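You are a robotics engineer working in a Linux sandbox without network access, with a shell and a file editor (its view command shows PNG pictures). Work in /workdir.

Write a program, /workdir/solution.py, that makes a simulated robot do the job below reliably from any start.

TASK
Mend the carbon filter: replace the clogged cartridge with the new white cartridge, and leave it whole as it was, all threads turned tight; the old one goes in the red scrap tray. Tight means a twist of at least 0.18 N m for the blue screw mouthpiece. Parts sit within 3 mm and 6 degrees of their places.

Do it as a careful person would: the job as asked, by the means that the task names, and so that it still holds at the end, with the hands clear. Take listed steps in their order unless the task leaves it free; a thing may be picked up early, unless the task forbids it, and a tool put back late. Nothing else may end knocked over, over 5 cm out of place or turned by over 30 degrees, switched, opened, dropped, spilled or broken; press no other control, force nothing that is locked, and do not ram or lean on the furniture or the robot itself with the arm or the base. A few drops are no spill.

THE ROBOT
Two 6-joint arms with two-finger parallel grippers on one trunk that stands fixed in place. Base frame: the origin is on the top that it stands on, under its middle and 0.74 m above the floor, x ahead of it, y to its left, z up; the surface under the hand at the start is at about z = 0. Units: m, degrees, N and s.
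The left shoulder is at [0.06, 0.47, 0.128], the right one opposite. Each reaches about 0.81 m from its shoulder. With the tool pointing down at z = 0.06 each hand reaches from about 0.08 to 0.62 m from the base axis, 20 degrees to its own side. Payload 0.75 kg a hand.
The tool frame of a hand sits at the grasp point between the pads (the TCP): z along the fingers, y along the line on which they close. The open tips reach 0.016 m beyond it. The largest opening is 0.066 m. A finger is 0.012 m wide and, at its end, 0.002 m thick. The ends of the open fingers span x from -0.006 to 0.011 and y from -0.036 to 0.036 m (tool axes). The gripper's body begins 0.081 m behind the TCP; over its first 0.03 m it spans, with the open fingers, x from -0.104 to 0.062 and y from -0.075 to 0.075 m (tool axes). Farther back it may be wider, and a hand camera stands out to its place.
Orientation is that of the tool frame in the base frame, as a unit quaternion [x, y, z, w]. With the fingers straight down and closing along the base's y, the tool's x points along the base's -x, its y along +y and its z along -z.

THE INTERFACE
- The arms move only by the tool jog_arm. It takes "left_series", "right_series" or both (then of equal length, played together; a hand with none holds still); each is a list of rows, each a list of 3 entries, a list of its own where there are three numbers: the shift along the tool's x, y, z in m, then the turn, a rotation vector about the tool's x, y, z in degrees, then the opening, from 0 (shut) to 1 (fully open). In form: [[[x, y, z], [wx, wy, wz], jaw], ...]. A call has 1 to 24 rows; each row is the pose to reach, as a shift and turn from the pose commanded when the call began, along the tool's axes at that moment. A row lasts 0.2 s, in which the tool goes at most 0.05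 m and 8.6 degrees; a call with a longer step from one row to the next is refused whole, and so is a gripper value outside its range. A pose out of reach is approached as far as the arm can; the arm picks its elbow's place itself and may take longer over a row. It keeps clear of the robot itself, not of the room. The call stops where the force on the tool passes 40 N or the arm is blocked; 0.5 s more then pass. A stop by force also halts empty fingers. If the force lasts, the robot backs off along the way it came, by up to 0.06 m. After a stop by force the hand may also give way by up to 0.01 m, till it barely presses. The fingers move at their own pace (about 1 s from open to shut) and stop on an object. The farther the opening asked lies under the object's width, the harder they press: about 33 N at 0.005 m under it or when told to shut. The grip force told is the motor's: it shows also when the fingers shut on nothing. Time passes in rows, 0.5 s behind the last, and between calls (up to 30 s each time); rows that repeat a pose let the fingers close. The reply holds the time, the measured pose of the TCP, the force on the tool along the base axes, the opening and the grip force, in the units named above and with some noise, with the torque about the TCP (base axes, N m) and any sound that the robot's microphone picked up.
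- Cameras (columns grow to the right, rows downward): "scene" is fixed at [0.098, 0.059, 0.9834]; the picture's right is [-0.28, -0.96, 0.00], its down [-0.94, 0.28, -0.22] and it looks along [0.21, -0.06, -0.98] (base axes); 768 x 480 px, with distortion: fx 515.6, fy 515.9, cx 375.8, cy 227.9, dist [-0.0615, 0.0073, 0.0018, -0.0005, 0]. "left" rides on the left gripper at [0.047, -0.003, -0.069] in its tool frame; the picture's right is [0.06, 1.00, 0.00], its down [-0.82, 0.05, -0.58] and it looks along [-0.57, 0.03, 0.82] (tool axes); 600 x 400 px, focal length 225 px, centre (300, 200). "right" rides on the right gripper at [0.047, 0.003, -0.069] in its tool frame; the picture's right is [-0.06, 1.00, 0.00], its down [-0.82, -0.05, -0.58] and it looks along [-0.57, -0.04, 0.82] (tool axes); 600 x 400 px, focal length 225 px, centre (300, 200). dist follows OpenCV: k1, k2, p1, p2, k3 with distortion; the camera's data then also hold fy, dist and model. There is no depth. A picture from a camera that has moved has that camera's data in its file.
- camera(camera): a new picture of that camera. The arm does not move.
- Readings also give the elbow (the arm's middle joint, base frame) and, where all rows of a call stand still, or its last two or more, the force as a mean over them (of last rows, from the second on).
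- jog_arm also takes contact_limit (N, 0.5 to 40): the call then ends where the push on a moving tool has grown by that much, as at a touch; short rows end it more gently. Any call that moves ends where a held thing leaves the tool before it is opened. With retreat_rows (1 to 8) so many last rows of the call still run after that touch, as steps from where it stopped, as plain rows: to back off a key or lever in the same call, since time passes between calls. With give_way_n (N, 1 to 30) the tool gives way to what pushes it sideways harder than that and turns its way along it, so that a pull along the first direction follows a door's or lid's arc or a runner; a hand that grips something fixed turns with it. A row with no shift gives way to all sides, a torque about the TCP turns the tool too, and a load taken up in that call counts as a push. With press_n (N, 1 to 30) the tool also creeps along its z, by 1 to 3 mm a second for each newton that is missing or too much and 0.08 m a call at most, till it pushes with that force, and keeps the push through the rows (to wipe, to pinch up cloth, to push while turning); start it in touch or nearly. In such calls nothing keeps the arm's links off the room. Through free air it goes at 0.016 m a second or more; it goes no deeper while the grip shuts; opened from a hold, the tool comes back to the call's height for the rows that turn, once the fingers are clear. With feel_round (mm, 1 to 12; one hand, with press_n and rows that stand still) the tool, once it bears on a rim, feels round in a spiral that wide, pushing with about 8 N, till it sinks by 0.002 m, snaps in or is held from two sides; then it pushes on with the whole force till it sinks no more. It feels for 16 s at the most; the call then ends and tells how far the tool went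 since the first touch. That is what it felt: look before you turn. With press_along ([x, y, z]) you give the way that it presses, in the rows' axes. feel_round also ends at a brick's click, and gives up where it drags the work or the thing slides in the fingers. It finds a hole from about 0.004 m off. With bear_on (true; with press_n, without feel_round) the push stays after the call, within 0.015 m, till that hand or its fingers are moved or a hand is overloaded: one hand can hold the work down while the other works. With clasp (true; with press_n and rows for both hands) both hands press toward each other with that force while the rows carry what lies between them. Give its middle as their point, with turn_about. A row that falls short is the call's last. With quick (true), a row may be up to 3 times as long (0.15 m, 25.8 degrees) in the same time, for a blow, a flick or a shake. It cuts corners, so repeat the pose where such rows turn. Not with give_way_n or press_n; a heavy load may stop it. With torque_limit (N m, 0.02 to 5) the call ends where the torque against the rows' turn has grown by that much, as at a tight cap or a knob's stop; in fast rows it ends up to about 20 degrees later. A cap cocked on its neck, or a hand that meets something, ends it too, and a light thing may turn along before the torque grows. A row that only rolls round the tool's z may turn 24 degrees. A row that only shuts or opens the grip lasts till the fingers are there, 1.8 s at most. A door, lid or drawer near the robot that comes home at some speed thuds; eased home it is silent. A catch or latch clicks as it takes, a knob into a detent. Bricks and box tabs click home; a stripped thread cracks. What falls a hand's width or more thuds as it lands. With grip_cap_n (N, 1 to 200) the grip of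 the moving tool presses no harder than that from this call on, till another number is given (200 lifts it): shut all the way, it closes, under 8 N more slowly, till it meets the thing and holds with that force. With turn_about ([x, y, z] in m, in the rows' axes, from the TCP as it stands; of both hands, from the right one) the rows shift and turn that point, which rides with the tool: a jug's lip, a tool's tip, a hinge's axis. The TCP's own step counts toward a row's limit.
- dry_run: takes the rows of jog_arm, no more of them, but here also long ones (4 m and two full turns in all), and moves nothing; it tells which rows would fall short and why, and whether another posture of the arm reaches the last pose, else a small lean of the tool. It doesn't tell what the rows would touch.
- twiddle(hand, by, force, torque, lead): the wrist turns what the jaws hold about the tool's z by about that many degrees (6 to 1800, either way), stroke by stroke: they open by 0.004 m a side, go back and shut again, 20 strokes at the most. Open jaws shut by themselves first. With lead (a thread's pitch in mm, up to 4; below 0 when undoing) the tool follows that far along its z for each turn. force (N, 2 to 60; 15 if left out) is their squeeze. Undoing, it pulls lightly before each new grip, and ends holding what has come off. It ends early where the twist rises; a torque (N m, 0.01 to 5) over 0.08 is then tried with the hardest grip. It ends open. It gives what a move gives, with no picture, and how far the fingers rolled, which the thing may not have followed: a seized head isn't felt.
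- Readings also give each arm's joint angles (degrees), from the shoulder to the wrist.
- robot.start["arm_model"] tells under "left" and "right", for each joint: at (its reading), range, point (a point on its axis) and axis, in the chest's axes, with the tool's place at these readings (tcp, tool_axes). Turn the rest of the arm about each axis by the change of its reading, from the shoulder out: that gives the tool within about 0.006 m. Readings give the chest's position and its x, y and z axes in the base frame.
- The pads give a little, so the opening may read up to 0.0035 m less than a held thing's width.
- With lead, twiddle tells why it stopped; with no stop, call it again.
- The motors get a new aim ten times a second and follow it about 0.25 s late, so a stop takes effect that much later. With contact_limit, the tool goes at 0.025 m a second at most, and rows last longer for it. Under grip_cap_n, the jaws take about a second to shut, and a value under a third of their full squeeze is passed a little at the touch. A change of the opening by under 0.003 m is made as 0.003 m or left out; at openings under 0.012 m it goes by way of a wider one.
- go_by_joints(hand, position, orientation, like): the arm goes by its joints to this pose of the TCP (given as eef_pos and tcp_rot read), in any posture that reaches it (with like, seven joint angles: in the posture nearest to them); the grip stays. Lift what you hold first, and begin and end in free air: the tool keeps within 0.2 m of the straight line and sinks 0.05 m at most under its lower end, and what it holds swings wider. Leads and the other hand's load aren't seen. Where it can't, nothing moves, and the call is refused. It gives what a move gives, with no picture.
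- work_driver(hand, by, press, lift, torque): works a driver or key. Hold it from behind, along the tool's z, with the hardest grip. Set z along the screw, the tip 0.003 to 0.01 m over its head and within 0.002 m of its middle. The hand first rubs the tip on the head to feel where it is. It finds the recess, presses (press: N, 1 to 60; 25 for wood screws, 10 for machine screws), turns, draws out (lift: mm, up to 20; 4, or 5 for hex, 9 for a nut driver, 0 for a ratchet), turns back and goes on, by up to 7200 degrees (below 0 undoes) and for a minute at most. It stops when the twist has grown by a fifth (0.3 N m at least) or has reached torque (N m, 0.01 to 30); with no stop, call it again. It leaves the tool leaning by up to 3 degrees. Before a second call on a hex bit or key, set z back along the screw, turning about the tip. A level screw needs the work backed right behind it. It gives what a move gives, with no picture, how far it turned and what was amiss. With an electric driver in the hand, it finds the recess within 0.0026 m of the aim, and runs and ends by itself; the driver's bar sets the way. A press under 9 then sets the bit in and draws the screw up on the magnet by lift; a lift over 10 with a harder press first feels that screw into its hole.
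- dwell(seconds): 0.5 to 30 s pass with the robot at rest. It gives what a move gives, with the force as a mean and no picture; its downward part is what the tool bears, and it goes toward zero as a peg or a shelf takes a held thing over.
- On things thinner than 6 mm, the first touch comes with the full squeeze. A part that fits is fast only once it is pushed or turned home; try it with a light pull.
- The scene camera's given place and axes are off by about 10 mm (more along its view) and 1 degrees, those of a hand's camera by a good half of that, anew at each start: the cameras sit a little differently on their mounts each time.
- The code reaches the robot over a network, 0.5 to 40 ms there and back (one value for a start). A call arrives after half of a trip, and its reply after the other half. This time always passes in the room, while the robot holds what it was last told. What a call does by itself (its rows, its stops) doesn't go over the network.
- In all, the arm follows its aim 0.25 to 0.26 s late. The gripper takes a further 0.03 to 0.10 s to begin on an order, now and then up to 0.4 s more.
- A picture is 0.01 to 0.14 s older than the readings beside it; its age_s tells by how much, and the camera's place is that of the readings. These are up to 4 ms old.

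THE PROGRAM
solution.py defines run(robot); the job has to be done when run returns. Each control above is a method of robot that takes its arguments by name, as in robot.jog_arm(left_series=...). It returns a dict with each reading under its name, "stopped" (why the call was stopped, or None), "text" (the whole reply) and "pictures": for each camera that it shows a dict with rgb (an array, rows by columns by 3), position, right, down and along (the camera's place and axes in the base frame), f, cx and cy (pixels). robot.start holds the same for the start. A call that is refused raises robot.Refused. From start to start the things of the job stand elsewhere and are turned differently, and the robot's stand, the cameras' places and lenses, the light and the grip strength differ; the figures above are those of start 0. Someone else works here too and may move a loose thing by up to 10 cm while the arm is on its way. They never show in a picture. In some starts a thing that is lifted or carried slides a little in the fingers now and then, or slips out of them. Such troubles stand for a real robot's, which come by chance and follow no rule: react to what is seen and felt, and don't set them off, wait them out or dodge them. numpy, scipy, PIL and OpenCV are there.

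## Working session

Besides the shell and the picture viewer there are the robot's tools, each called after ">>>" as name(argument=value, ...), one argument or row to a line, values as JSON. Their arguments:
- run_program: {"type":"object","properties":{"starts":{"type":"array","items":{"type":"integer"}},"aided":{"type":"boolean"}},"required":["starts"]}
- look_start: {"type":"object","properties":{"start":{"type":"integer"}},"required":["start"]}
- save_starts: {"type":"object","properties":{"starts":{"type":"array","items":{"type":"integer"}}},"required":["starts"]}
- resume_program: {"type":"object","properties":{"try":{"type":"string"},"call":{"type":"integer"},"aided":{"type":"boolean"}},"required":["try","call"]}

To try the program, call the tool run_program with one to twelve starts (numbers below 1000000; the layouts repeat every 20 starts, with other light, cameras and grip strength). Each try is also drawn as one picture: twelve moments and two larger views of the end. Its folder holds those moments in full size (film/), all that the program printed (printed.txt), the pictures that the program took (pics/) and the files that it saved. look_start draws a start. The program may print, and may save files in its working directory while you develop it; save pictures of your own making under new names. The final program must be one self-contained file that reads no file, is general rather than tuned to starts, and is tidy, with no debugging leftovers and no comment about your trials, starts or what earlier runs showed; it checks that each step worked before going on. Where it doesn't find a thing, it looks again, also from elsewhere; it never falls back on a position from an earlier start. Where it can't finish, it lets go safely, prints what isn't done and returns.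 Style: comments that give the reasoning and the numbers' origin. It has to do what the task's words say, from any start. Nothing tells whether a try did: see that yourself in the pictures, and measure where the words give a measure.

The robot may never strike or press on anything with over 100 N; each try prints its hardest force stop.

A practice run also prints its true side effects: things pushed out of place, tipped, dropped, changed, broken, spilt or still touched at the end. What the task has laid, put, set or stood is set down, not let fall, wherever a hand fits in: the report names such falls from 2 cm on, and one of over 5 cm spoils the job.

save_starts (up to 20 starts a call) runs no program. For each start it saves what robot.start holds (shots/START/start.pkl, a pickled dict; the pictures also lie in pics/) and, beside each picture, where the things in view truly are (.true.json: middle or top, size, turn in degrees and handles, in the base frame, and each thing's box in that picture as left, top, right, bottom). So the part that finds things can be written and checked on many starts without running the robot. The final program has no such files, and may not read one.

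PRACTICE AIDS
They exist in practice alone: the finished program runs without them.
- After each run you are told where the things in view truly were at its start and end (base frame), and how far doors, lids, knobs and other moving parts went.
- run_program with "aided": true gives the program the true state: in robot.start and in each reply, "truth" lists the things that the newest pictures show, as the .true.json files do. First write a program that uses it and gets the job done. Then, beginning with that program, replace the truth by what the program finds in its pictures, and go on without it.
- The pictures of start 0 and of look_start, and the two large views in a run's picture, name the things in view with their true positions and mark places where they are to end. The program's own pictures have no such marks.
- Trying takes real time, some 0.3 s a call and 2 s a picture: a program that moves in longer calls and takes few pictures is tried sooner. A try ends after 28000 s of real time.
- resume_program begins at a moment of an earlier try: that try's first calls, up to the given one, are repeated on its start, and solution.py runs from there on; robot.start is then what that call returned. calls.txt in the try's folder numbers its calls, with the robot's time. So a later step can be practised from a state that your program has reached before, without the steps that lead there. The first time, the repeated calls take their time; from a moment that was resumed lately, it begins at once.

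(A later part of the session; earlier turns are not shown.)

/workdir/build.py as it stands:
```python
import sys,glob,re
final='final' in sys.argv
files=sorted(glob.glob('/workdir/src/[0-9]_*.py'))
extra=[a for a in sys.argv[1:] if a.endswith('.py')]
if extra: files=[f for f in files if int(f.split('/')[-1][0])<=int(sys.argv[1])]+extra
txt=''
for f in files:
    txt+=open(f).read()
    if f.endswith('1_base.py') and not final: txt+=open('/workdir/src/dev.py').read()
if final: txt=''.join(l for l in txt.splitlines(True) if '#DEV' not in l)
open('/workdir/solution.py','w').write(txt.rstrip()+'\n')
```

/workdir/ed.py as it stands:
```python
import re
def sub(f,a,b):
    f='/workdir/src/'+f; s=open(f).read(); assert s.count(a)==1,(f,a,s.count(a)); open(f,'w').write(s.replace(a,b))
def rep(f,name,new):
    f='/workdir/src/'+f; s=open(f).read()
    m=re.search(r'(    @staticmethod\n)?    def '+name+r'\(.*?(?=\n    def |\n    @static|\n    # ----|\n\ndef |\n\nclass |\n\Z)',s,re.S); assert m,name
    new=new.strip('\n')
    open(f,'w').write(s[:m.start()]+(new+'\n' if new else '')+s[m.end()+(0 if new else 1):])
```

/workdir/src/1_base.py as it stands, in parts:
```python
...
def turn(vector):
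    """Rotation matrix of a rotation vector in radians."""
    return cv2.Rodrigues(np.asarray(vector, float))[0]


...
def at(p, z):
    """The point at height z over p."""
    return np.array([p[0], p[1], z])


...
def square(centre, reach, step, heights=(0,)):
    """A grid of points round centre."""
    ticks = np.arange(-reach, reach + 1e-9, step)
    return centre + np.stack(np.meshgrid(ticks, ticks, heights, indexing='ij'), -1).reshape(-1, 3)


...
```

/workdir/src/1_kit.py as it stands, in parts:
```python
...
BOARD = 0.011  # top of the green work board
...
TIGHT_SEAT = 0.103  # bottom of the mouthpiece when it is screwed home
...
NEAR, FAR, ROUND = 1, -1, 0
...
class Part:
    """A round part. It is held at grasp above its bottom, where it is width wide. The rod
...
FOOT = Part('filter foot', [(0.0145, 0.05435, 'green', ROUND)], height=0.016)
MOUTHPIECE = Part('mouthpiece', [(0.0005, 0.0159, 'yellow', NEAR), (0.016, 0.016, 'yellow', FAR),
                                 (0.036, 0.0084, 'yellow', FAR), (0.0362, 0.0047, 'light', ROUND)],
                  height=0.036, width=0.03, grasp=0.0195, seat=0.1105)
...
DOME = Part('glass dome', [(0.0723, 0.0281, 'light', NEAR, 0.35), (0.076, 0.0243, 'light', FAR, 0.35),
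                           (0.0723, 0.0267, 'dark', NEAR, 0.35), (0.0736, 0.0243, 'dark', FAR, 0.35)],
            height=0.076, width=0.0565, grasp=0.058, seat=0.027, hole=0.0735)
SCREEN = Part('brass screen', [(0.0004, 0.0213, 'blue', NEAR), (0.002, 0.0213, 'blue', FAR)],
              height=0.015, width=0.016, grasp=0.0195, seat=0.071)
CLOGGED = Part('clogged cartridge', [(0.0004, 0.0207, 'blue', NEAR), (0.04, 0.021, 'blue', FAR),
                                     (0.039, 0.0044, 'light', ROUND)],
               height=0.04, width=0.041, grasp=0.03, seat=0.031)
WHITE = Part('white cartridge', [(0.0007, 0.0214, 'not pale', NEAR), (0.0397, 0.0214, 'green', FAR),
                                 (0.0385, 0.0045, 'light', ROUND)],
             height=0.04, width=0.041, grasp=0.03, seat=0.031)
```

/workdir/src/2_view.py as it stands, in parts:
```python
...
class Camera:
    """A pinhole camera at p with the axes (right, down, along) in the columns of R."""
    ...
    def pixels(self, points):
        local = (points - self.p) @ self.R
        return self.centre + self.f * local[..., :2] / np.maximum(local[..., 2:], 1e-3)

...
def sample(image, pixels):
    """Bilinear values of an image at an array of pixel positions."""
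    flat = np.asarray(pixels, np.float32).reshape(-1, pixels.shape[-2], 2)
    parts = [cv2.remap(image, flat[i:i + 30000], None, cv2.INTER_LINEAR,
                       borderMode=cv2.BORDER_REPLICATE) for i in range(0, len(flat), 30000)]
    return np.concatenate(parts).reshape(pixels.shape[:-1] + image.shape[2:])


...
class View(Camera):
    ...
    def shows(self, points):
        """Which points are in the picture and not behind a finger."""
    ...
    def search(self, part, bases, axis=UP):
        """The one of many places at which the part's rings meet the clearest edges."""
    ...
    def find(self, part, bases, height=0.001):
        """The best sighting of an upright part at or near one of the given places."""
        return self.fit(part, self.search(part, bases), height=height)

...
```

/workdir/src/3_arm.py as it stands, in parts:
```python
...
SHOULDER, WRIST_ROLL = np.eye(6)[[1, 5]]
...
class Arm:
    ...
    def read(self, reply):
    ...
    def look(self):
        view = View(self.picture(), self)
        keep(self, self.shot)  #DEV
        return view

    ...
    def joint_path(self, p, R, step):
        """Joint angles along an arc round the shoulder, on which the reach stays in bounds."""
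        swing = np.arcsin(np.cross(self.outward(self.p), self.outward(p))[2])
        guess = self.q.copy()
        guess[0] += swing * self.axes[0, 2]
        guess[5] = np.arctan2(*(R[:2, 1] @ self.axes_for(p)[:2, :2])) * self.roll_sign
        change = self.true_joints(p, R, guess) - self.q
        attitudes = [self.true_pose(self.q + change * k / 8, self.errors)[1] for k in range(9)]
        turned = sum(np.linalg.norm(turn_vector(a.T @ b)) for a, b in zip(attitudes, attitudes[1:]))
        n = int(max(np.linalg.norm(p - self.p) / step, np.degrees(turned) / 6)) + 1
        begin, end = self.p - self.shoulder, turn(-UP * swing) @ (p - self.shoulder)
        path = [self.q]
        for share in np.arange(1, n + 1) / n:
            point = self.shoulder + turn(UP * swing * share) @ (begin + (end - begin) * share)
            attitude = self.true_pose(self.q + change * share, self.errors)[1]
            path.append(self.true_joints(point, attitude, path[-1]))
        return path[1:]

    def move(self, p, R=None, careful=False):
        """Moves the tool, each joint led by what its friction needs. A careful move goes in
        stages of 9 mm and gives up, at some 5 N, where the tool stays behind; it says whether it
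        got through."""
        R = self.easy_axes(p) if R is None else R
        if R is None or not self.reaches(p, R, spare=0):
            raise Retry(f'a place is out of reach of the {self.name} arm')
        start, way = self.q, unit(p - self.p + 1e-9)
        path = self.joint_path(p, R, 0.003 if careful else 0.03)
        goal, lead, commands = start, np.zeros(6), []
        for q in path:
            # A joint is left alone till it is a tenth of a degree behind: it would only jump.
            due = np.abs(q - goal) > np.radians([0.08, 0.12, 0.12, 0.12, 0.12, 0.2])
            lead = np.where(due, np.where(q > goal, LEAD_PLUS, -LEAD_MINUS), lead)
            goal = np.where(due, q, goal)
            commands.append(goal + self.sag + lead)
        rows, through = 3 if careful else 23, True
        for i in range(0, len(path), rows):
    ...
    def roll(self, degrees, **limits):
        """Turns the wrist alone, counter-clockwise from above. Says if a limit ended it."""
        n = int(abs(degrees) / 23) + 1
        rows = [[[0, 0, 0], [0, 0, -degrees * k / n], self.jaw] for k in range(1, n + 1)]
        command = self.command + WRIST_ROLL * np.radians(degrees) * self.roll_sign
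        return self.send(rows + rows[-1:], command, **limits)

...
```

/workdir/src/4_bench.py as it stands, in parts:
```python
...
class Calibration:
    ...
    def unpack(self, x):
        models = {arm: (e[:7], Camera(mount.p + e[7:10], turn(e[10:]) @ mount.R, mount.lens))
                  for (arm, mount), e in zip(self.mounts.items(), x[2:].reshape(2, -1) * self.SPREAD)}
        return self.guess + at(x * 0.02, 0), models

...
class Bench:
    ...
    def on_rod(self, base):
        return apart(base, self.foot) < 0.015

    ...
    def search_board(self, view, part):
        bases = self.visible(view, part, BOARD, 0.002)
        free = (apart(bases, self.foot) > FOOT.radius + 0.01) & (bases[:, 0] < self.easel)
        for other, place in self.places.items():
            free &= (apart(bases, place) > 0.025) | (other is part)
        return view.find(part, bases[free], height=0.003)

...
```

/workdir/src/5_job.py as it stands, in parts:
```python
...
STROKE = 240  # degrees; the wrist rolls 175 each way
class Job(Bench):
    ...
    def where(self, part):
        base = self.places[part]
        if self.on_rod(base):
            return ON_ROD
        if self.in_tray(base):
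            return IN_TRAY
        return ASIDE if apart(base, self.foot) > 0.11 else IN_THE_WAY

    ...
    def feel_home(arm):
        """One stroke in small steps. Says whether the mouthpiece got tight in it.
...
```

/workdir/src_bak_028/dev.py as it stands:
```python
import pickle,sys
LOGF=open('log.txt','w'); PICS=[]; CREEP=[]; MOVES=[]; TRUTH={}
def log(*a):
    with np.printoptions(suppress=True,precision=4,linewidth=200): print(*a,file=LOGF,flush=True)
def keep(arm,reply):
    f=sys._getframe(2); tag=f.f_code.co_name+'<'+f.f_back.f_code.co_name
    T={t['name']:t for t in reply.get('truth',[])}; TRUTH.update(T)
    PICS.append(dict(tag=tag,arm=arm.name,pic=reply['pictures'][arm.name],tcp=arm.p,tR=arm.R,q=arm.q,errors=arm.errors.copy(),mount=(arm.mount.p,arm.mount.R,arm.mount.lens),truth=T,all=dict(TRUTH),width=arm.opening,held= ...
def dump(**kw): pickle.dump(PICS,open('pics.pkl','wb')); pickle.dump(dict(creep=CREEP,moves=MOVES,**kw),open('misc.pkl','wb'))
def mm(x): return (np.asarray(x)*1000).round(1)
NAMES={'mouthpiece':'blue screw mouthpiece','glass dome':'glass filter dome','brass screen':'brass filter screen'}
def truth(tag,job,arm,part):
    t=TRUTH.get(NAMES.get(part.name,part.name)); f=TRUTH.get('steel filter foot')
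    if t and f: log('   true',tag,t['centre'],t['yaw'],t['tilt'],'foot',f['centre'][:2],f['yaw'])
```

```bash
cd /workdir && cat src/5_job.py src/dev.py rep.py
```

```text
# ---------------------------------------------------------------- the job

ON_ROD, IN_TRAY, ASIDE, IN_THE_WAY = 'on the rod', 'in the scrap tray', 'aside', 'in the way'
TRIES = 6
STROKE = 240  # degrees; the wrist rolls 175 each way


class Job(Bench):
    def __init__(self, robot):
        super().__init__(robot)
        self.hold = None  # bottom and axis of the carried part, in the tool frame
        self.missing = None  # a part that has to be looked for
        self.tight_height = None  # of the mouthpiece at first, as the hand camera measures it

    # ------------------------------------------------------------ carrying

    def in_hand(self, view):
        """Bottom and axis of the held part in the tool frame; it may have slid in the fingers."""
        part, (p, R) = view.arm.held, view.tool
        base, axis = p + R @ self.hold[0], R @ self.hold[1]
        seen = view.fit(part, base, axis, height=0.0015, tilt=1)
        q0 = seen.quality  #DEV
        shifts = np.mgrid[-6:7, -1:2, -14:5].reshape(3, -1).T / 1000 @ np.array([R[:, 0], R[:, 1], axis])
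        tilted = [turn(R[:, 1] * np.radians(angle)) @ axis for angle in (0, -6, 6)]
        slid = max((view.fit(part, view.search(part, base + shifts, a), a, height=0.005, tilt=3)
                    for a in tilted), key=lambda seen: seen.quality)
        has_slid = slid.quality > max(seen.quality + 0.12, SEEN)
        if has_slid or seen.quality > 0.4:
            seen = slid if has_slid else seen
            base, axis = seen.base, seen.axis
        hold = R.T @ (base - p), R.T @ axis
        log('  hand', part.name, round(q0, 2), round(slid.quality, 2), 'SLID' * int(has_slid), mm(hold[0] - self.hold[0]), np.degrees(hold[1] - self.hold[1]).round(1))  #DEV
        if has_slid or np.linalg.norm(hold[0] - self.hold[0]) > 0.0015:
            self.hold = hold
        return hold

    def check_place(self, arm, part):
        """Looks whether a part stands where it was thought to, and takes its exact place."""
        view, base = arm.look(), self.places[part]
        if self.on_rod(base):
            self.find_foot(view)
        else:
            seen = view.find(part, square(base, 0.014, 0.001), height=0.002)
            log('  place', part.name, mm(seen.base - base), round(seen.quality, 2))  #DEV
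            if seen.quality < SEEN:
                raise Lost(part, base, 'where it was')
            self.places[part] = at(seen.base, BOARD)
        return self.places[part]

    def grasp(self, arm, part, R):
        """Closes the fingers on a part, and measures how it sits in them."""
        base = self.places[part]
        hover = self.top(part, base) + 0.03
        arm.grip(FULL_OPENING)
        self.travel(arm, at(base, hover), R)
        base = self.check_place(arm, part)
        arm.grip(part.opening)
        arm.settle(at(base, hover), R, within=0.0015)
        if not arm.move(base + UP * part.grasp, R, careful=True):
            raise Retry(f'the fingers do not get round the {part.name}')
        if not self.on_rod(base):  # from this low, too little of the foot shows
            base = self.check_place(arm, part)
        arm.settle(base + UP * part.grasp, R, within=0.001)
        arm.grip(0)
        arm.held = part
        arm.relax()
        seen = arm.look().find(part, square(at(arm.p, base[2]), 0.005, 0.001, (-0.002, 0, 0.002)))
        log('  held', part.name, arm.opening, round(seen.quality, 2), mm(seen.base - base), mm(arm.p - base))  #DEV
        self.hold = arm.R.T @ ((seen.base if seen.quality > SEEN else base) - arm.p), arm.R.T @ UP

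    def lift(self, arm, R):
        part = arm.held
        base = self.places[part]
        way = (CARRY_HEIGHT if self.on_rod(base) else 0.04) - base[2]
        free = arm.move(at(base, arm.p[2] + way), R, careful=True)
        threaded = part is MOUTHPIECE and self.on_rod(base)
        if free and threaded:  # the whole filter is light enough to come along
            places = square(self.foot, 0.004, 0.001, np.arange(0, 0.021, 0.005))
            seen = arm.look().find(FOOT, places, height=0.005)
            log('  lifted foot', mm(seen.base - self.foot), round(seen.quality, 2))  #DEV
            free = seen.base[2] < BOARD + 0.008
        if not free:
            self.lower(arm, base, R)
            raise (Stuck if threaded else Retry)(f'the {part.name} does not come up')

    def upright(self, R):
        """The attitude next to R in which the held part stands upright."""
        return turn(np.cross(R @ self.hold[1], UP)) @ R

    def lower(self, arm, base, R):
        """Lowers the held part till it rests at base, and only then lets go of it."""
        part = arm.held
        bottom = self.in_hand(arm.look())[0]
        for press in (0.002, 0.005, 0.005, 0.008):
            arm.move(base - R @ bottom - UP * press, R, careful=True)
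            bottom = self.in_hand(arm.look())[0]
            gap = (arm.p + arm.R @ bottom - base)[2]
            log('  lower', part.name, mm(arm.p + arm.R @ bottom - base))  #DEV
            if gap < 0.002:
                break
            if gap > 0.008 and self.on_rod(base):
                # It has caught on the rod: up a little, and down again from the very middle.
                log('CAUGHT', part.name, gap)  #DEV
                arm.move(arm.p + UP * 0.004, R, careful=True)
                arm.settle(at(self.foot, base[2] + gap + 0.003), R, 0.0003, bottom)
                arm.sink(0.007)
        if gap > 0.006:
            raise Retry(f'the {part.name} does not go down')
        arm.held, self.places[part] = None, base
        self.let_go(arm, part)

    def let_go(self, arm, part):
        arm.grip(max(part.opening, arm.opening))
        self.rise(arm, self.top(part, self.places[part]) + 0.03, careful=True)
        arm.grip(FULL_OPENING)

    def set_down(self, arm, base, R):
        part = arm.held
        if self.in_tray(base):
            self.travel(arm, at(base, self.safe_height(arm)))
            base = self.tray = self.check_tray(arm.look())
        self.travel(arm, base + UP * (part.grasp + 0.035), self.upright(R))
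        self.lower(arm, base, self.upright(R))
        if not self.in_tray(base):
            self.check_place(arm, part)
        elif not self.tray_is_filled():
            raise Lost(part, base, IN_TRAY)

    def tray_is_filled(self):
        """Whether something of a cartridge's size, 13 cm² end on, hides the tray's red floor."""
        arm = self.nearest_arm(self.tray)
        self.travel(arm, at(self.tray, TRAVEL_HEIGHT))
        view = arm.look()
        self.tray = self.check_tray(view)
        step = 0.002
        hidden = np.sum(view.colours(square(self.tray, 0.034, step)) > -5) * step ** 2
        log('  filled', round(hidden * 1e4, 1))  #DEV
        return hidden > 0.0005

    def check_tray(self, view):
        tray, share = view.find_tray()
        log('  tray', mm(tray - self.tray) if share else None, round(share, 2))  #DEV
        if share > 0.7 and apart(tray, self.tray) < 0.03:
            return tray
        if share > 0.2 and apart(tray, self.tray) > 0.03:
            self.tray = tray
            raise Retry('the scrap tray has been moved')
        return self.tray

    def thread_on(self, arm, R):
        """Puts the held part on the rod. Its hole catches the tip from about 2 mm off."""
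        part = arm.held

        def hole():
            view = arm.look()
            self.find_foot(view)
            bottom, axis = self.in_hand(view)
            return bottom + part.hole * axis

        self.in_hand(arm.look())
        # Should the tip be missed, the next aims lie round the first.
        for nudge in np.array([[0, 0, 0], [1, 0, 0], [-1, 0, 0], [0, 1, 0], [0, -1, 0]]) * 0.0013:
            upright = self.upright(R)
            self.travel(arm, at(self.foot, CARRY_HEIGHT) - upright @ self.hold[0], upright)
            point = hole()
            arm.settle(at(self.foot, CARRY_HEIGHT + part.hole), upright, 0.0015, point)
            arm.move(at(self.foot, ROD_TIP + 0.006) - upright @ point, upright, careful=True)
            for _ in range(3):
                point = hole()
                aim = at(self.foot + R @ nudge, ROD_TIP + 0.004)
                if apart(arm.p + arm.R @ point, aim) < 0.0005:
                    break
                arm.settle(aim, upright, 0.0003, point)
            truth('aim', self, arm, part)  #DEV
            arm.sink((arm.p + arm.R @ point)[2] - ROD_TIP + 0.006)
            point = hole()
            log('  entered', part.name, mm(arm.p + arm.R @ point - at(self.foot, ROD_TIP)))  #DEV
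            if (arm.p + arm.R @ point)[2] < ROD_TIP - 0.003:
                return self.lower(arm, at(self.foot, part.seat), upright)
            print(f'The {part.name} missed the rod.')
            arm.move(at(self.foot, CARRY_HEIGHT) - upright @ self.hold[0], upright, careful=True)
        raise Retry(f'the {part.name} does not go on the rod')

    def where(self, part):
        base = self.places[part]
        if self.on_rod(base):
            return ON_ROD
        if self.in_tray(base):
            return IN_TRAY
        return ASIDE if apart(base, self.foot) > 0.11 else IN_THE_WAY

    def next_leg(self, part, goal):
        """Target, arm and attitudes for a part's next move. Where no arm reaches both ends, the
        part is stood between them for the other arm. A nearly straight arm follows its commands
        badly, so ways with twice the least reach to spare come first."""
        source = self.places[part]
        target = {ON_ROD: at(self.foot, part.seat), IN_TRAY: self.tray}.get(goal)
        if target is not None:
            plan = self.plan(part, source, target, 2) or self.plan(part, source, target, 1)
            if plan:
                return (target, *plan)
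        for spare in (2, 1):
            for spot in self.free_spots(part):
                plan = self.plan(part, source, spot, spare)
                if plan and (target is None or self.plan(part, spot, target, spare)):
                    return (spot, *plan)
        raise Trouble(f'no arm can bring the {part.name} {goal}')

    def clear_hand(self, arm):
        """After a failed step: stands a held part on a free spot, or opens and draws back."""
        part = arm.held
        if part is None:
            arm.relax()
            # Low fingers open only as far as they must, so as to sweep nothing aside.
            arm.grip(min(arm.opening + 0.012, FULL_OPENING))
            self.rise(arm, careful=True)
            return arm.grip(FULL_OPENING)
        self.rise(arm, careful=True)
        lean = np.degrees(np.arcsin(self.hold[1][0]))
        for spare in (2, 1):
            for spot in self.free_spots(part):
                R = self.attitude(arm, part, spot, lean, spare)
                if R is not None:
                    return self.set_down(arm, spot, R)
        raise Trouble(f'there is no room to put the {part.name} down')

    def persist(self, step, *arguments):
        """Runs a step, and starts it anew with empty hands where it fails."""
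        for attempt in range(TRIES):
            try:
                for arm in self.arms * (attempt > 0):
                    self.clear_hand(arm)
                return step(*arguments)
            except Retry as why:
                print(f'Starting a step anew: {why}.')
                log('RETRY', why, [(arm.reply['time'], arm.p) for arm in self.arms])  #DEV
                reason = why
                if isinstance(why, Lost):
                    self.missing = why.part
                    self.places[why.part] = at(why.place, BOARD)
        raise Trouble(f'after {TRIES} tries {reason}')

    def recover(self, part):
        """Finds a part that has been moved or has slipped out of the fingers."""
        if not self.look_for(part):
            # If it is not in the tray, it has dropped back along the rod; the fingers will tell.
            in_tray = part is CLOGGED and self.tray_is_filled()
            self.places[part] = self.tray if in_tray else at(self.foot, part.seat)

    def bring(self, part, goal):
        """Moves a part to its goal from wherever it is."""
        if self.missing:
            self.recover(self.missing)
            self.missing = None
        while self.where(part) != goal or goal == ON_ROD:
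            target, arm, here, there = self.next_leg(part, goal)
            log('BRING', part.name, goal, arm.name, self.places[part], target, 't', arm.reply['time'], 'lean', np.degrees(np.arccos(-here[2, 2])).round(), 'roll', [np.degrees(np.arctan2(*(R[:2, 1] @ arm.axes_for(p)[:2, :2]))).round() for R, p in ((here, self.places[part]), (there, target))])  #DEV
            self.grasp(arm, part, here)
            if self.where(part) == goal:
                return self.lower(arm, self.places[part], here)
            self.lift(arm, here)
            if self.on_rod(target):
                return self.thread_on(arm, there)
            self.set_down(arm, target, there)

    # ------------------------------------------------------------ screwing

    def see_mouthpiece(self, arm):
        view = arm.look()
        heights = np.arange(-0.002, 0.0101, 0.001)
        seen = view.find(MOUTHPIECE, square(at(self.foot, TIGHT_SEAT), 0.006, 0.001, heights), height=0.005)
        log('  mouth', mm(seen.base - at(arm.p, 0)), round(seen.quality, 2), mm(arm.p[2]))  #DEV
        truth('screw', self, arm, MOUTHPIECE)  #DEV
        if seen.quality < SEEN:
            raise Retry('the mouthpiece is not on the rod')
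        return seen.base

    @staticmethod
    def screw_grasp(base):
        """The pads cover most of the mouthpiece's skirt, and the tips clear the dome by 0.0055."""
        return at(base, min(base[2] + 0.0215, TIGHT_SEAT + 0.025))

    def take_mouthpiece(self):
        """Sets the open fingers round the mouthpiece, with the wrist's axis on the rod's."""
        arm = self.nearest_arm(self.foot)
        arm.grip(FULL_OPENING)
        self.travel(arm, at(self.foot, TRAVEL_HEIGHT))
        self.find_foot(arm.look())
        arm.grip(MOUTHPIECE.opening)
        arm.settle(at(self.foot, TRAVEL_HEIGHT - 0.01), arm.easy_axes(arm.p), within=0.002)
        p = self.screw_grasp(self.see_mouthpiece(arm))
        if not arm.move(p, arm.axes_for(self.foot), careful=True):
            raise Retry('the fingers do not get round the mouthpiece')
        self.centre(arm)
        return arm

    def centre(self, arm):
        """Strokes off the axis would drag the loose filter about."""
        self.find_foot(arm.look())
        arm.settle(self.screw_grasp(self.see_mouthpiece(arm)), arm.axes_for(self.foot), 0.0004)

    def next_hold(self, arm, way):
        """Opens, rolls back and pinches the mouthpiece for a stroke that way; 1 undoes.

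        Returns the height at which the mouthpiece was seen meanwhile."""
        arm.relax()
        arm.grip(MOUTHPIECE.width + 0.011)
        arm.roll_to(0)
        base = self.see_mouthpiece(arm)
        if apart(base, arm.p) > 0.001 or abs(self.screw_grasp(base)[2] - arm.p[2]) > 0.0022:
            self.centre(arm)
        arm.roll_to(-way * STROKE / 2)
        arm.grip(MOUTHPIECE.width - 0.01)
        return base[2]

    @staticmethod
    def stroke(arm, way):
        """A fast stroke; says whether a rising twist cut it short. Without a light push the hand
        would lift the filter by the thread, and that would then turn along."""
        arm.bear_down(0)
        return arm.roll(way * STROKE, torque_limit=0.15)

    def leave_mouthpiece(self, arm):
        arm.relax()
        arm.grip(MOUTHPIECE.opening)
        arm.roll_to(0)
        self.let_go(arm, MOUTHPIECE)

    def unscrew(self):
        """Turns till the mouthpiece no longer rises; its thread lifts it by 0.8 mm a stroke,
        and by 7.5 mm in all."""
        arm = self.take_mouthpiece()
        heights = [self.next_hold(arm, 1)]
        self.tight_height = self.tight_height or heights[0]
        for _ in range(30):
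            if heights[-1] < self.tight_height + 0.0005:
                # Pressed to the board, the filter stays put till the thread gives.
                arm.bear_down(3)
                arm.roll(STROKE / 2)
            else:
                self.stroke(arm, 1)
            heights.append(self.next_hold(arm, 1))
            if self.tight_height + 0.0065 < heights[-1] < min(heights[-3:]) + 0.0006 and len(heights) > 2:
                return self.leave_mouthpiece(arm)
        raise Trouble('the mouthpiece does not come loose')

    def screw_on(self):
        """Turns till the mouthpiece is as low as at first, and tight in two holds running."""
        arm = self.take_mouthpiece()
        was_tight = False
        for _ in range(30):
            left = self.next_hold(arm, -1) - self.tight_height
            # Whole strokes only while the seat is two of them away: a fast one ends too late.
            if left > 0.0018:
                tight = self.stroke(arm, -1)
                if tight and was_tight:
                    self.leave_mouthpiece(arm)
                    raise Stuck('the mouthpiece jams before it is home')
            else:
                tight = self.feel_home(arm)
                if tight and was_tight:
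                    return self.leave_mouthpiece(arm)
            was_tight = tight
        raise Trouble('the mouthpiece does not get tight')

    @staticmethod
    def feel_home(arm):
        """One stroke in small steps. Says whether the mouthpiece got tight in it.

        The wrist's friction reads as 0.06 N m and the noise is 0.03, so a mean of 0.3 in two
        readings is well over the 0.18 asked for. From the seat on, the twist grows by 0.013 N m
        a degree."""
        for _ in range(STROKE // 6):
            arm.roll(-6)
            if arm.reading['torque'][2] > 0.17:
                break
        else:
            return False
        twists = [arm.reading['torque'][2]]
        arm.bear_down(3)  # by its own weight the filter stays put only up to about 0.3 N m
        while len(twists) < 8 and np.mean(twists[-2:]) < 0.3:
            arm.roll(-3)
            twists.append(arm.reading['torque'][2])
        log('  twists', np.array(twists))  #DEV
        return np.mean(twists[-2:]) >= 0.3

    # ------------------------------------------------------------ the whole

    def take_off_mouthpiece(self):
        for _ in range(3):
            self.persist(self.unscrew)
            try:
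                return self.persist(self.bring, MOUTHPIECE, ASIDE)
            except Stuck as why:
                print(f'Unscrewing further: {why}.')
        raise Trouble('the mouthpiece does not come off')

    def put_on_mouthpiece(self):
        for _ in range(3):
            self.persist(self.bring, MOUTHPIECE, ON_ROD)
            try:
                return self.persist(self.screw_on)
            except Stuck as why:
                print(f'Setting it on anew: {why}.')
                self.take_off_mouthpiece()
        raise Trouble('the mouthpiece does not go on')

    def mend(self):
        self.persist(self.survey)
        self.take_off_mouthpiece()
        for part, goal in ((DOME, ASIDE), (SCREEN, ASIDE), (CLOGGED, IN_TRAY),
                           (WHITE, ON_ROD), (SCREEN, ON_ROD), (DOME, ON_ROD)):
            self.persist(self.bring, part, goal)
        self.put_on_mouthpiece()


def run(robot):
    job = Job(robot)
    try:
        job.mend()
        print('The filter is mended.')
    except Trouble as why:
        print(f'Not done: {why}.')
    finally:  #DEV
        dump()  #DEV
    for arm in job.arms:
        try:
            job.persist(job.clear_hand, arm)
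            job.persist(job.home, arm)
        except Trouble as why:
            print(f'The {arm.name} arm is not parked: {why}.')
import pickle,sys
LOGF=open('log.txt','w'); PICS=[]; CREEP=[]; READS=[]; MOVES=[]; TRUTH={}
def log(*a):
    with np.printoptions(suppress=True,precision=4,linewidth=200): print(*a,file=LOGF,flush=True)
def keep(arm,reply):
    f=sys._getframe(2); tag=f.f_code.co_name+'<'+f.f_back.f_code.co_name
    T={t['name']:t for t in reply.get('truth',[])}; TRUTH.update(T)
    PICS.append(dict(tag=tag,arm=arm.name,pic=reply['pictures'][arm.name],tcp=arm.p,tR=arm.R,q=arm.q,errors=arm.errors.copy(),mount=(arm.mount.p,arm.mount.R,arm.mount.lens),truth=T,all=dict(TRUTH),width=arm.opening,held=arm.held.name if arm.held else None,time=arm.reply['time']))
def dump(**kw): pickle.dump(PICS,open('pics.pkl','wb')); pickle.dump(dict(creep=CREEP,reads=READS,moves=MOVES,**kw),open('misc.pkl','wb'))
def mm(x): return (np.asarray(x)*1000).round(1)
NAMES={'mouthpiece':'blue screw mouthpiece','glass dome':'glass filter dome','brass screen':'brass filter screen'}
def truth(tag,job,arm,part):
    t=TRUTH.get(NAMES.get(part.name,part.name)); f=TRUTH.get('steel filter foot')
    if t and f: log('   true',tag,t['centre'],t['yaw'],t['tilt'],'foot',f['centre'][:2],f['yaw'])
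import sys,glob,re,numpy as np
np.set_printoptions(suppress=True,precision=1,linewidth=200)
def nums(s): return np.array([float(x) for x in re.findall(r'-?\d+\.?\d*(?:e-?\d+)?',s)])
S=[];E=[];F=[];H={};Lo=[];Pl=[]
for d in sorted(glob.glob(f'runs/{sys.argv[1]}*'),key=lambda d:int(d.split('start')[1])):
    try: T=open(d+'/log.txt').read().splitlines()
    except: continue
    ent=[nums(l[l.index('['):]) for l in T if l.startswith('  entered')]
    tw=[l[9:] for l in T if l.startswith('  twists')]
    st=[nums(l) for l in T if l.startswith('  settle')]; S+=st; E+=ent
    F+=[nums(l) for l in T if l.startswith('  foot')]; Lo+=[nums(l[l.index('['):]) for l in T if l.startswith('  lower')]; Pl+=[nums(l[l.index('['):]) for l in T if l.startswith('  place')]
    print(d[5:],'legs',sum(l.startswith('BRING') for l in T),'creeps',int(sum(s[0] for s in st)),'entered',np.array([e[2] for e in ent]),*tw,*[l.strip() for l in T if l.startswith('  filled')])
    lf=[l for l in T if l.startswith('look_for')]
    for i,l in enumerate(T):
        if l.startswith('look_for') and i+1<len(T) and T[i+1].startswith('look_for'): continue
        if l.startswith(('RETRY','look_for','TOPPLE','CAUGHT')) or 'SLID' in l or (l.startswith('STOP') and 'left the tool' not in l): print('      ',re.sub(r' +',' ',l.replace('array',''))[:170])
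for n,A in (('entered',E),('foot',F),('lower',Lo),('place',Pl)):
    if A:
        A=np.array([a[:4] if n in('foot','place') else a[:3] for a in A]); print(n,len(A),'xy 50/90/100',np.percentile(np.hypot(A[:,0],A[:,1]),[50,90,100]),'z',np.percentile(A[:,2],[0,10,50,90,100]),'q',np.percentile(A[:,-1]*100,[0,5,50]) if A.shape[1]>3 else '')
S=np.array(S); print('settle n',np.percentile(S[:,0],[50,90,100]),'angle',np.percentile(S[:,7],[50,90,100]))
```

```bash
cd /workdir && cp -r src src_bak_033 && python3 - <<'E'
from ed import *
sub('3_arm.py',"np.degrees(turned) / 6)) + 1","np.degrees(turned) / 5)) + 1")
sub('3_arm.py',"        path = self.joint_path(p, R, 0.003 if careful else 0.03)\n",
"        # With the leads on top, rows of 0.025 m and 5 degrees stay within jog_arm's limits.\n        path = self.joint_path(p, R, 0.003 if careful else 0.025)\n")
sub('5_job.py',"tight = self.feel_home(arm)","tight = self.feel_home(arm, 3 if was_tight else 6)")
sub('5_job.py','''    def feel_home(arm):
        """One stroke in small steps. Says whether the mouthpiece got tight in it.
''','''    def feel_home(arm, step):
        """One stroke in steps of so many degrees. Says whether the mouthpiece got tight in it.
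''')
sub('5_job.py','''        for _ in range(STROKE // 6):
            arm.roll(-6)
''','''        for _ in range(STROKE // step):
            arm.roll(-step)
''')
E
python3 build.py final && awk 'length>100{print FILENAME": "FNR": "length": "$0}' solution.py; python3 -m pyflakes solution.py 2>&1 | head; wc solution.py; grep -h twists runs/033*/log.txt
```

```text
solution.py: 99: 102: DOME = Part('glass dome', [(0.0723, 0.0281, 'light', NEAR, 0.35), (0.076, 0.0243, 'light', FAR, 0.35),
solution.py: 100: 102:                            (0.0723, 0.0267, 'dark', NEAR, 0.35), (0.0736, 0.0243, 'dark', FAR, 0.35)],
solution.py: 169: 101:     offset = steps[best + 2] + 0.5 * np.clip((a - c) / np.minimum(2 * (a - 2 * b + c), -1e-9), -1, 1)
solution.py: 233: 101:         """Pixels of a ring of a part at base (or at many), their outward normals, and which show."""
solution.py: 241: 106:         normals *= np.sign(np.sum(normals * (pixels - pixels.mean(-2, keepdims=True)), -1, keepdims=True))
solution.py: 291: 103:         return np.where(self.shows(points), sample(self.feature['green'], self.pixels(points)), np.nan)
solution.py: 515: 103:             self.sag += 0.4 * (1 - SHOULDER) * (np.abs(goal - start) > np.radians(2)) * (goal - self.q)
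solution.py: 607: 102:                   for (arm, mount), e in zip(self.mounts.items(), x[2:].reshape(2, -1) * self.SPREAD)}
solution.py: 624: 114:         places = (0.04, 0.002, (-0.012, -0.006, 0, 0.006, 0.012)) if first else (0.012, 0.001, (-0.004, 0, 0.004))
solution.py: 645: 105:     body = [(x, y, -0.081) for x in np.linspace(-0.104, 0.062, 9) for y in np.linspace(-0.075, 0.075, 9)]
solution.py: 736: 102:         self.places = {part: at(self.foot, part.seat) for part in (MOUTHPIECE, DOME, SCREEN, CLOGGED)}
solution.py: 737: 107:         seen = max((self.search_board(view, WHITE) for view in views[:-12]), key=lambda seen: seen.quality)
solution.py: 772: 105:         room = step * cv2.distanceTransform(np.pad(bare, 1).astype(np.uint8), cv2.DIST_L2, 5)[1:-1, 1:-1]
solution.py: 776: 107:         self.easel = np.median(cells[covered.argmax(0), 0, 0][covered.any(0)]) if covered.any() else np.inf
solution.py: 815: 103:         self.places = {part: place + shift * self.on_rod(place) for part, place in self.places.items()}
solution.py: 894: 105:         shifts = np.mgrid[-6:7, -1:2, -14:5].reshape(3, -1).T / 1000 @ np.array([R[:, 0], R[:, 1], axis])
solution.py: 1130: 108:         seen = view.find(MOUTHPIECE, square(at(self.foot, TIGHT_SEAT), 0.006, 0.001, heights), height=0.005)
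solution.py: 1200: 106:             if self.tight_height + 0.0065 < heights[-1] < min(heights[-3:]) + 0.0006 and len(heights) > 2:
python3.13: No module named pyflakes
 1285  7564 61784 solution.py
  twists [0.21 0.25 0.3  0.29 0.37]
  twists [0.32]
  twists [0.26 0.34]
  twists [0.39]
  twists [0.2  0.24 0.34 0.38]
  twists [0.39]
  twists [0.2  0.23 0.25 0.28 0.33]
  twists [0.42]
  twists [0.18 0.24 0.29 0.34]
  twists [0.38]
  twists [0.23 0.27 0.29 0.38]
  twists [0.37]
  twists [0.2  0.21 0.29 0.33]
  twists [0.38]
  twists [0.21 0.29 0.26 0.18 0.18 0.25 0.34 0.31]
  twists [0.37]
```

```bash
cd /workdir && python3 - <<'E'
from ed import *
s=open('src/1_base.py').read()
doc='''"""Mends the carbon filter: its clogged cartridge is replaced with the white one.

The filter is a stack on a rod that stands in a loose foot: cartridge, brass screen, glass dome
and, screwed onto the rod's tip, the blue mouthpiece. The program
  1. finds the filter with the hand cameras and calibrates both arms on it, as their readings
     are off by more than the rod's holes allow,
  2. unscrews the mouthpiece and stands it, the dome and the screen on free spots of the board,
  3. sets the clogged cartridge down in the scrap tray,
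  4. puts the white cartridge, the screen, the dome and the mouthpiece back on the rod, and
  5. screws the mouthpiece down to its former height and tightens it.
Each step is checked by sight or feel. One that fails is begun anew from a fresh look.

Lengths are in m, and places are in the base frame unless the tool frame is named.
"""
'''
open('src/1_base.py','w').write(doc+s)
sub('1_kit.py','''DOME = Part('glass dome', [(0.0723, 0.0281, 'light', NEAR, 0.35), (0.076, 0.0243, 'light', FAR, 0.35),
                           (0.0723, 0.0267, 'dark', NEAR, 0.35), (0.0736, 0.0243, 'dark', FAR, 0.35)],
''','''DOME = Part('glass dome',
            [(0.0723, 0.0281, 'light', NEAR, 0.35), (0.076, 0.0243, 'light', FAR, 0.35),
             (0.0723, 0.0267, 'dark', NEAR, 0.35), (0.0736, 0.0243, 'dark', FAR, 0.35)],
''')
sub('2_view.py','''    offset = steps[best + 2] + 0.5 * np.clip((a - c) / np.minimum(2 * (a - 2 * b + c), -1e-9), -1, 1)
''','''    peak = np.clip((a - c) / np.minimum(2 * (a - 2 * b + c), -1e-9), -1, 1)  # of a parabola
    offset = steps[best + 2] + 0.5 * peak
''')
sub('2_view.py','"""Pixels of a ring of a part at base (or at many), their outward normals, and which show."""','"""A ring\'s pixels for a part at base (or many), their outward normals, and which show."""')
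sub('2_view.py','''        normals *= np.sign(np.sum(normals * (pixels - pixels.mean(-2, keepdims=True)), -1, keepdims=True))
''','''        outward = pixels - pixels.mean(-2, keepdims=True)
        normals *= np.sign(np.sum(normals * outward, -1, keepdims=True))
''')
sub('2_view.py','''        return np.where(self.shows(points), sample(self.feature['green'], self.pixels(points)), np.nan)
''','''        green = sample(self.feature['green'], self.pixels(points))
        return np.where(self.shows(points), green, np.nan)
''')
sub('3_arm.py','''            self.sag += 0.4 * (1 - SHOULDER) * (np.abs(goal - start) > np.radians(2)) * (goal - self.q)
''','''            went_far = np.abs(goal - start) > np.radians(2)
            self.sag += 0.4 * (1 - SHOULDER) * went_far * (goal - self.q)
''')
sub('4_bench.py','''        models = {arm: (e[:7], Camera(mount.p + e[7:10], turn(e[10:]) @ mount.R, mount.lens))
                  for (arm, mount), e in zip(self.mounts.items(), x[2:].reshape(2, -1) * self.SPREAD)}
''','''        errors = x[2:].reshape(len(self.mounts), -1) * self.SPREAD
        models = {arm: (e[:7], Camera(mount.p + e[7:10], turn(e[10:]) @ mount.R, mount.lens))
                  for (arm, mount), e in zip(self.mounts.items(), errors)}
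''')
sub('4_bench.py','''        places = (0.04, 0.002, (-0.012, -0.006, 0, 0.006, 0.012)) if first else (0.012, 0.001, (-0.004, 0, 0.004))
        circles = []
        for part, z in ((FOOT, BOARD), (MOUTHPIECE, TIGHT_SEAT)):
            base = view.search(part, square(at(self.foot, z), *places))
''','''        # In an arm's first view, its errors are still all there.
        grid = ((0.04, 0.002, (-0.012, -0.006, 0, 0.006, 0.012)) if first
                else (0.012, 0.001, (-0.004, 0, 0.004)))
        circles = []
        for part, z in ((FOOT, BOARD), (MOUTHPIECE, TIGHT_SEAT)):
            base = view.search(part, square(at(self.foot, z), *grid))
''')
sub('4_bench.py','''    body = [(x, y, -0.081) for x in np.linspace(-0.104, 0.062, 9) for y in np.linspace(-0.075, 0.075, 9)]
''','''    body = [(x, y, -0.081) for x in np.linspace(-0.104, 0.062, 9)
            for y in np.linspace(-0.075, 0.075, 9)]
''')
sub('4_bench.py','''        self.places = {part: at(self.foot, part.seat) for part in (MOUTHPIECE, DOME, SCREEN, CLOGGED)}
        seen = max((self.search_board(view, WHITE) for view in views[:-12]), key=lambda seen: seen.quality)
''','''        self.places = {part: at(self.foot, part.seat)
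                       for part in (MOUTHPIECE, DOME, SCREEN, CLOGGED)}
        seen = max((self.search_board(view, WHITE) for view in views[:-12]),
                   key=lambda seen: seen.quality)
''')
sub('4_bench.py','''        room = step * cv2.distanceTransform(np.pad(bare, 1).astype(np.uint8), cv2.DIST_L2, 5)[1:-1, 1:-1]
''','''        framed = np.pad(bare, 1).astype(np.uint8)
        room = step * cv2.distanceTransform(framed, cv2.DIST_L2, 5)[1:-1, 1:-1]
''')
sub('4_bench.py','''        self.easel = np.median(cells[covered.argmax(0), 0, 0][covered.any(0)]) if covered.any() else np.inf
''','''        if covered.any():
            self.easel = np.median(cells[covered.argmax(0), 0, 0][covered.any(0)])
''')
sub('4_bench.py','''        self.places = {part: place + shift * self.on_rod(place) for part, place in self.places.items()}
''','''        self.places = {part: place + shift * self.on_rod(place)
                       for part, place in self.places.items()}
''')
sub('5_job.py','''        shifts = np.mgrid[-6:7, -1:2, -14:5].reshape(3, -1).T / 1000 @ np.array([R[:, 0], R[:, 1], axis])
''','''        # Between the pads it can slide along and across them, and tilt about the closing line.
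        slides = np.mgrid[-6:7, -1:2, -14:5].reshape(3, -1).T / 1000
        shifts = slides @ np.array([R[:, 0], R[:, 1], axis])
''')
sub('5_job.py','''        heights = np.arange(-0.002, 0.0101, 0.001)
        seen = view.find(MOUTHPIECE, square(at(self.foot, TIGHT_SEAT), 0.006, 0.001, heights), height=0.005)
''','''        places = square(at(self.foot, TIGHT_SEAT), 0.006, 0.001, np.arange(-0.002, 0.0101, 0.001))
        seen = view.find(MOUTHPIECE, places, height=0.005)
''')
sub('5_job.py','''            if self.tight_height + 0.0065 < heights[-1] < min(heights[-3:]) + 0.0006 and len(heights) > 2:
''','''            is_up = heights[-1] > self.tight_height + 0.0065
            if is_up and len(heights) > 2 and heights[-1] < min(heights[-3:]) + 0.0006:
''')
E
python3 build.py final && awk 'length>100{print FILENAME": "FNR": "length": "$0}' solution.py; python3 -c "import ast;ast.parse(open('solution.py').read())"; python3 build.py; python3 -c "import ast;ast.parse(open('solution.py').read())"
```

```text
(no output)
```

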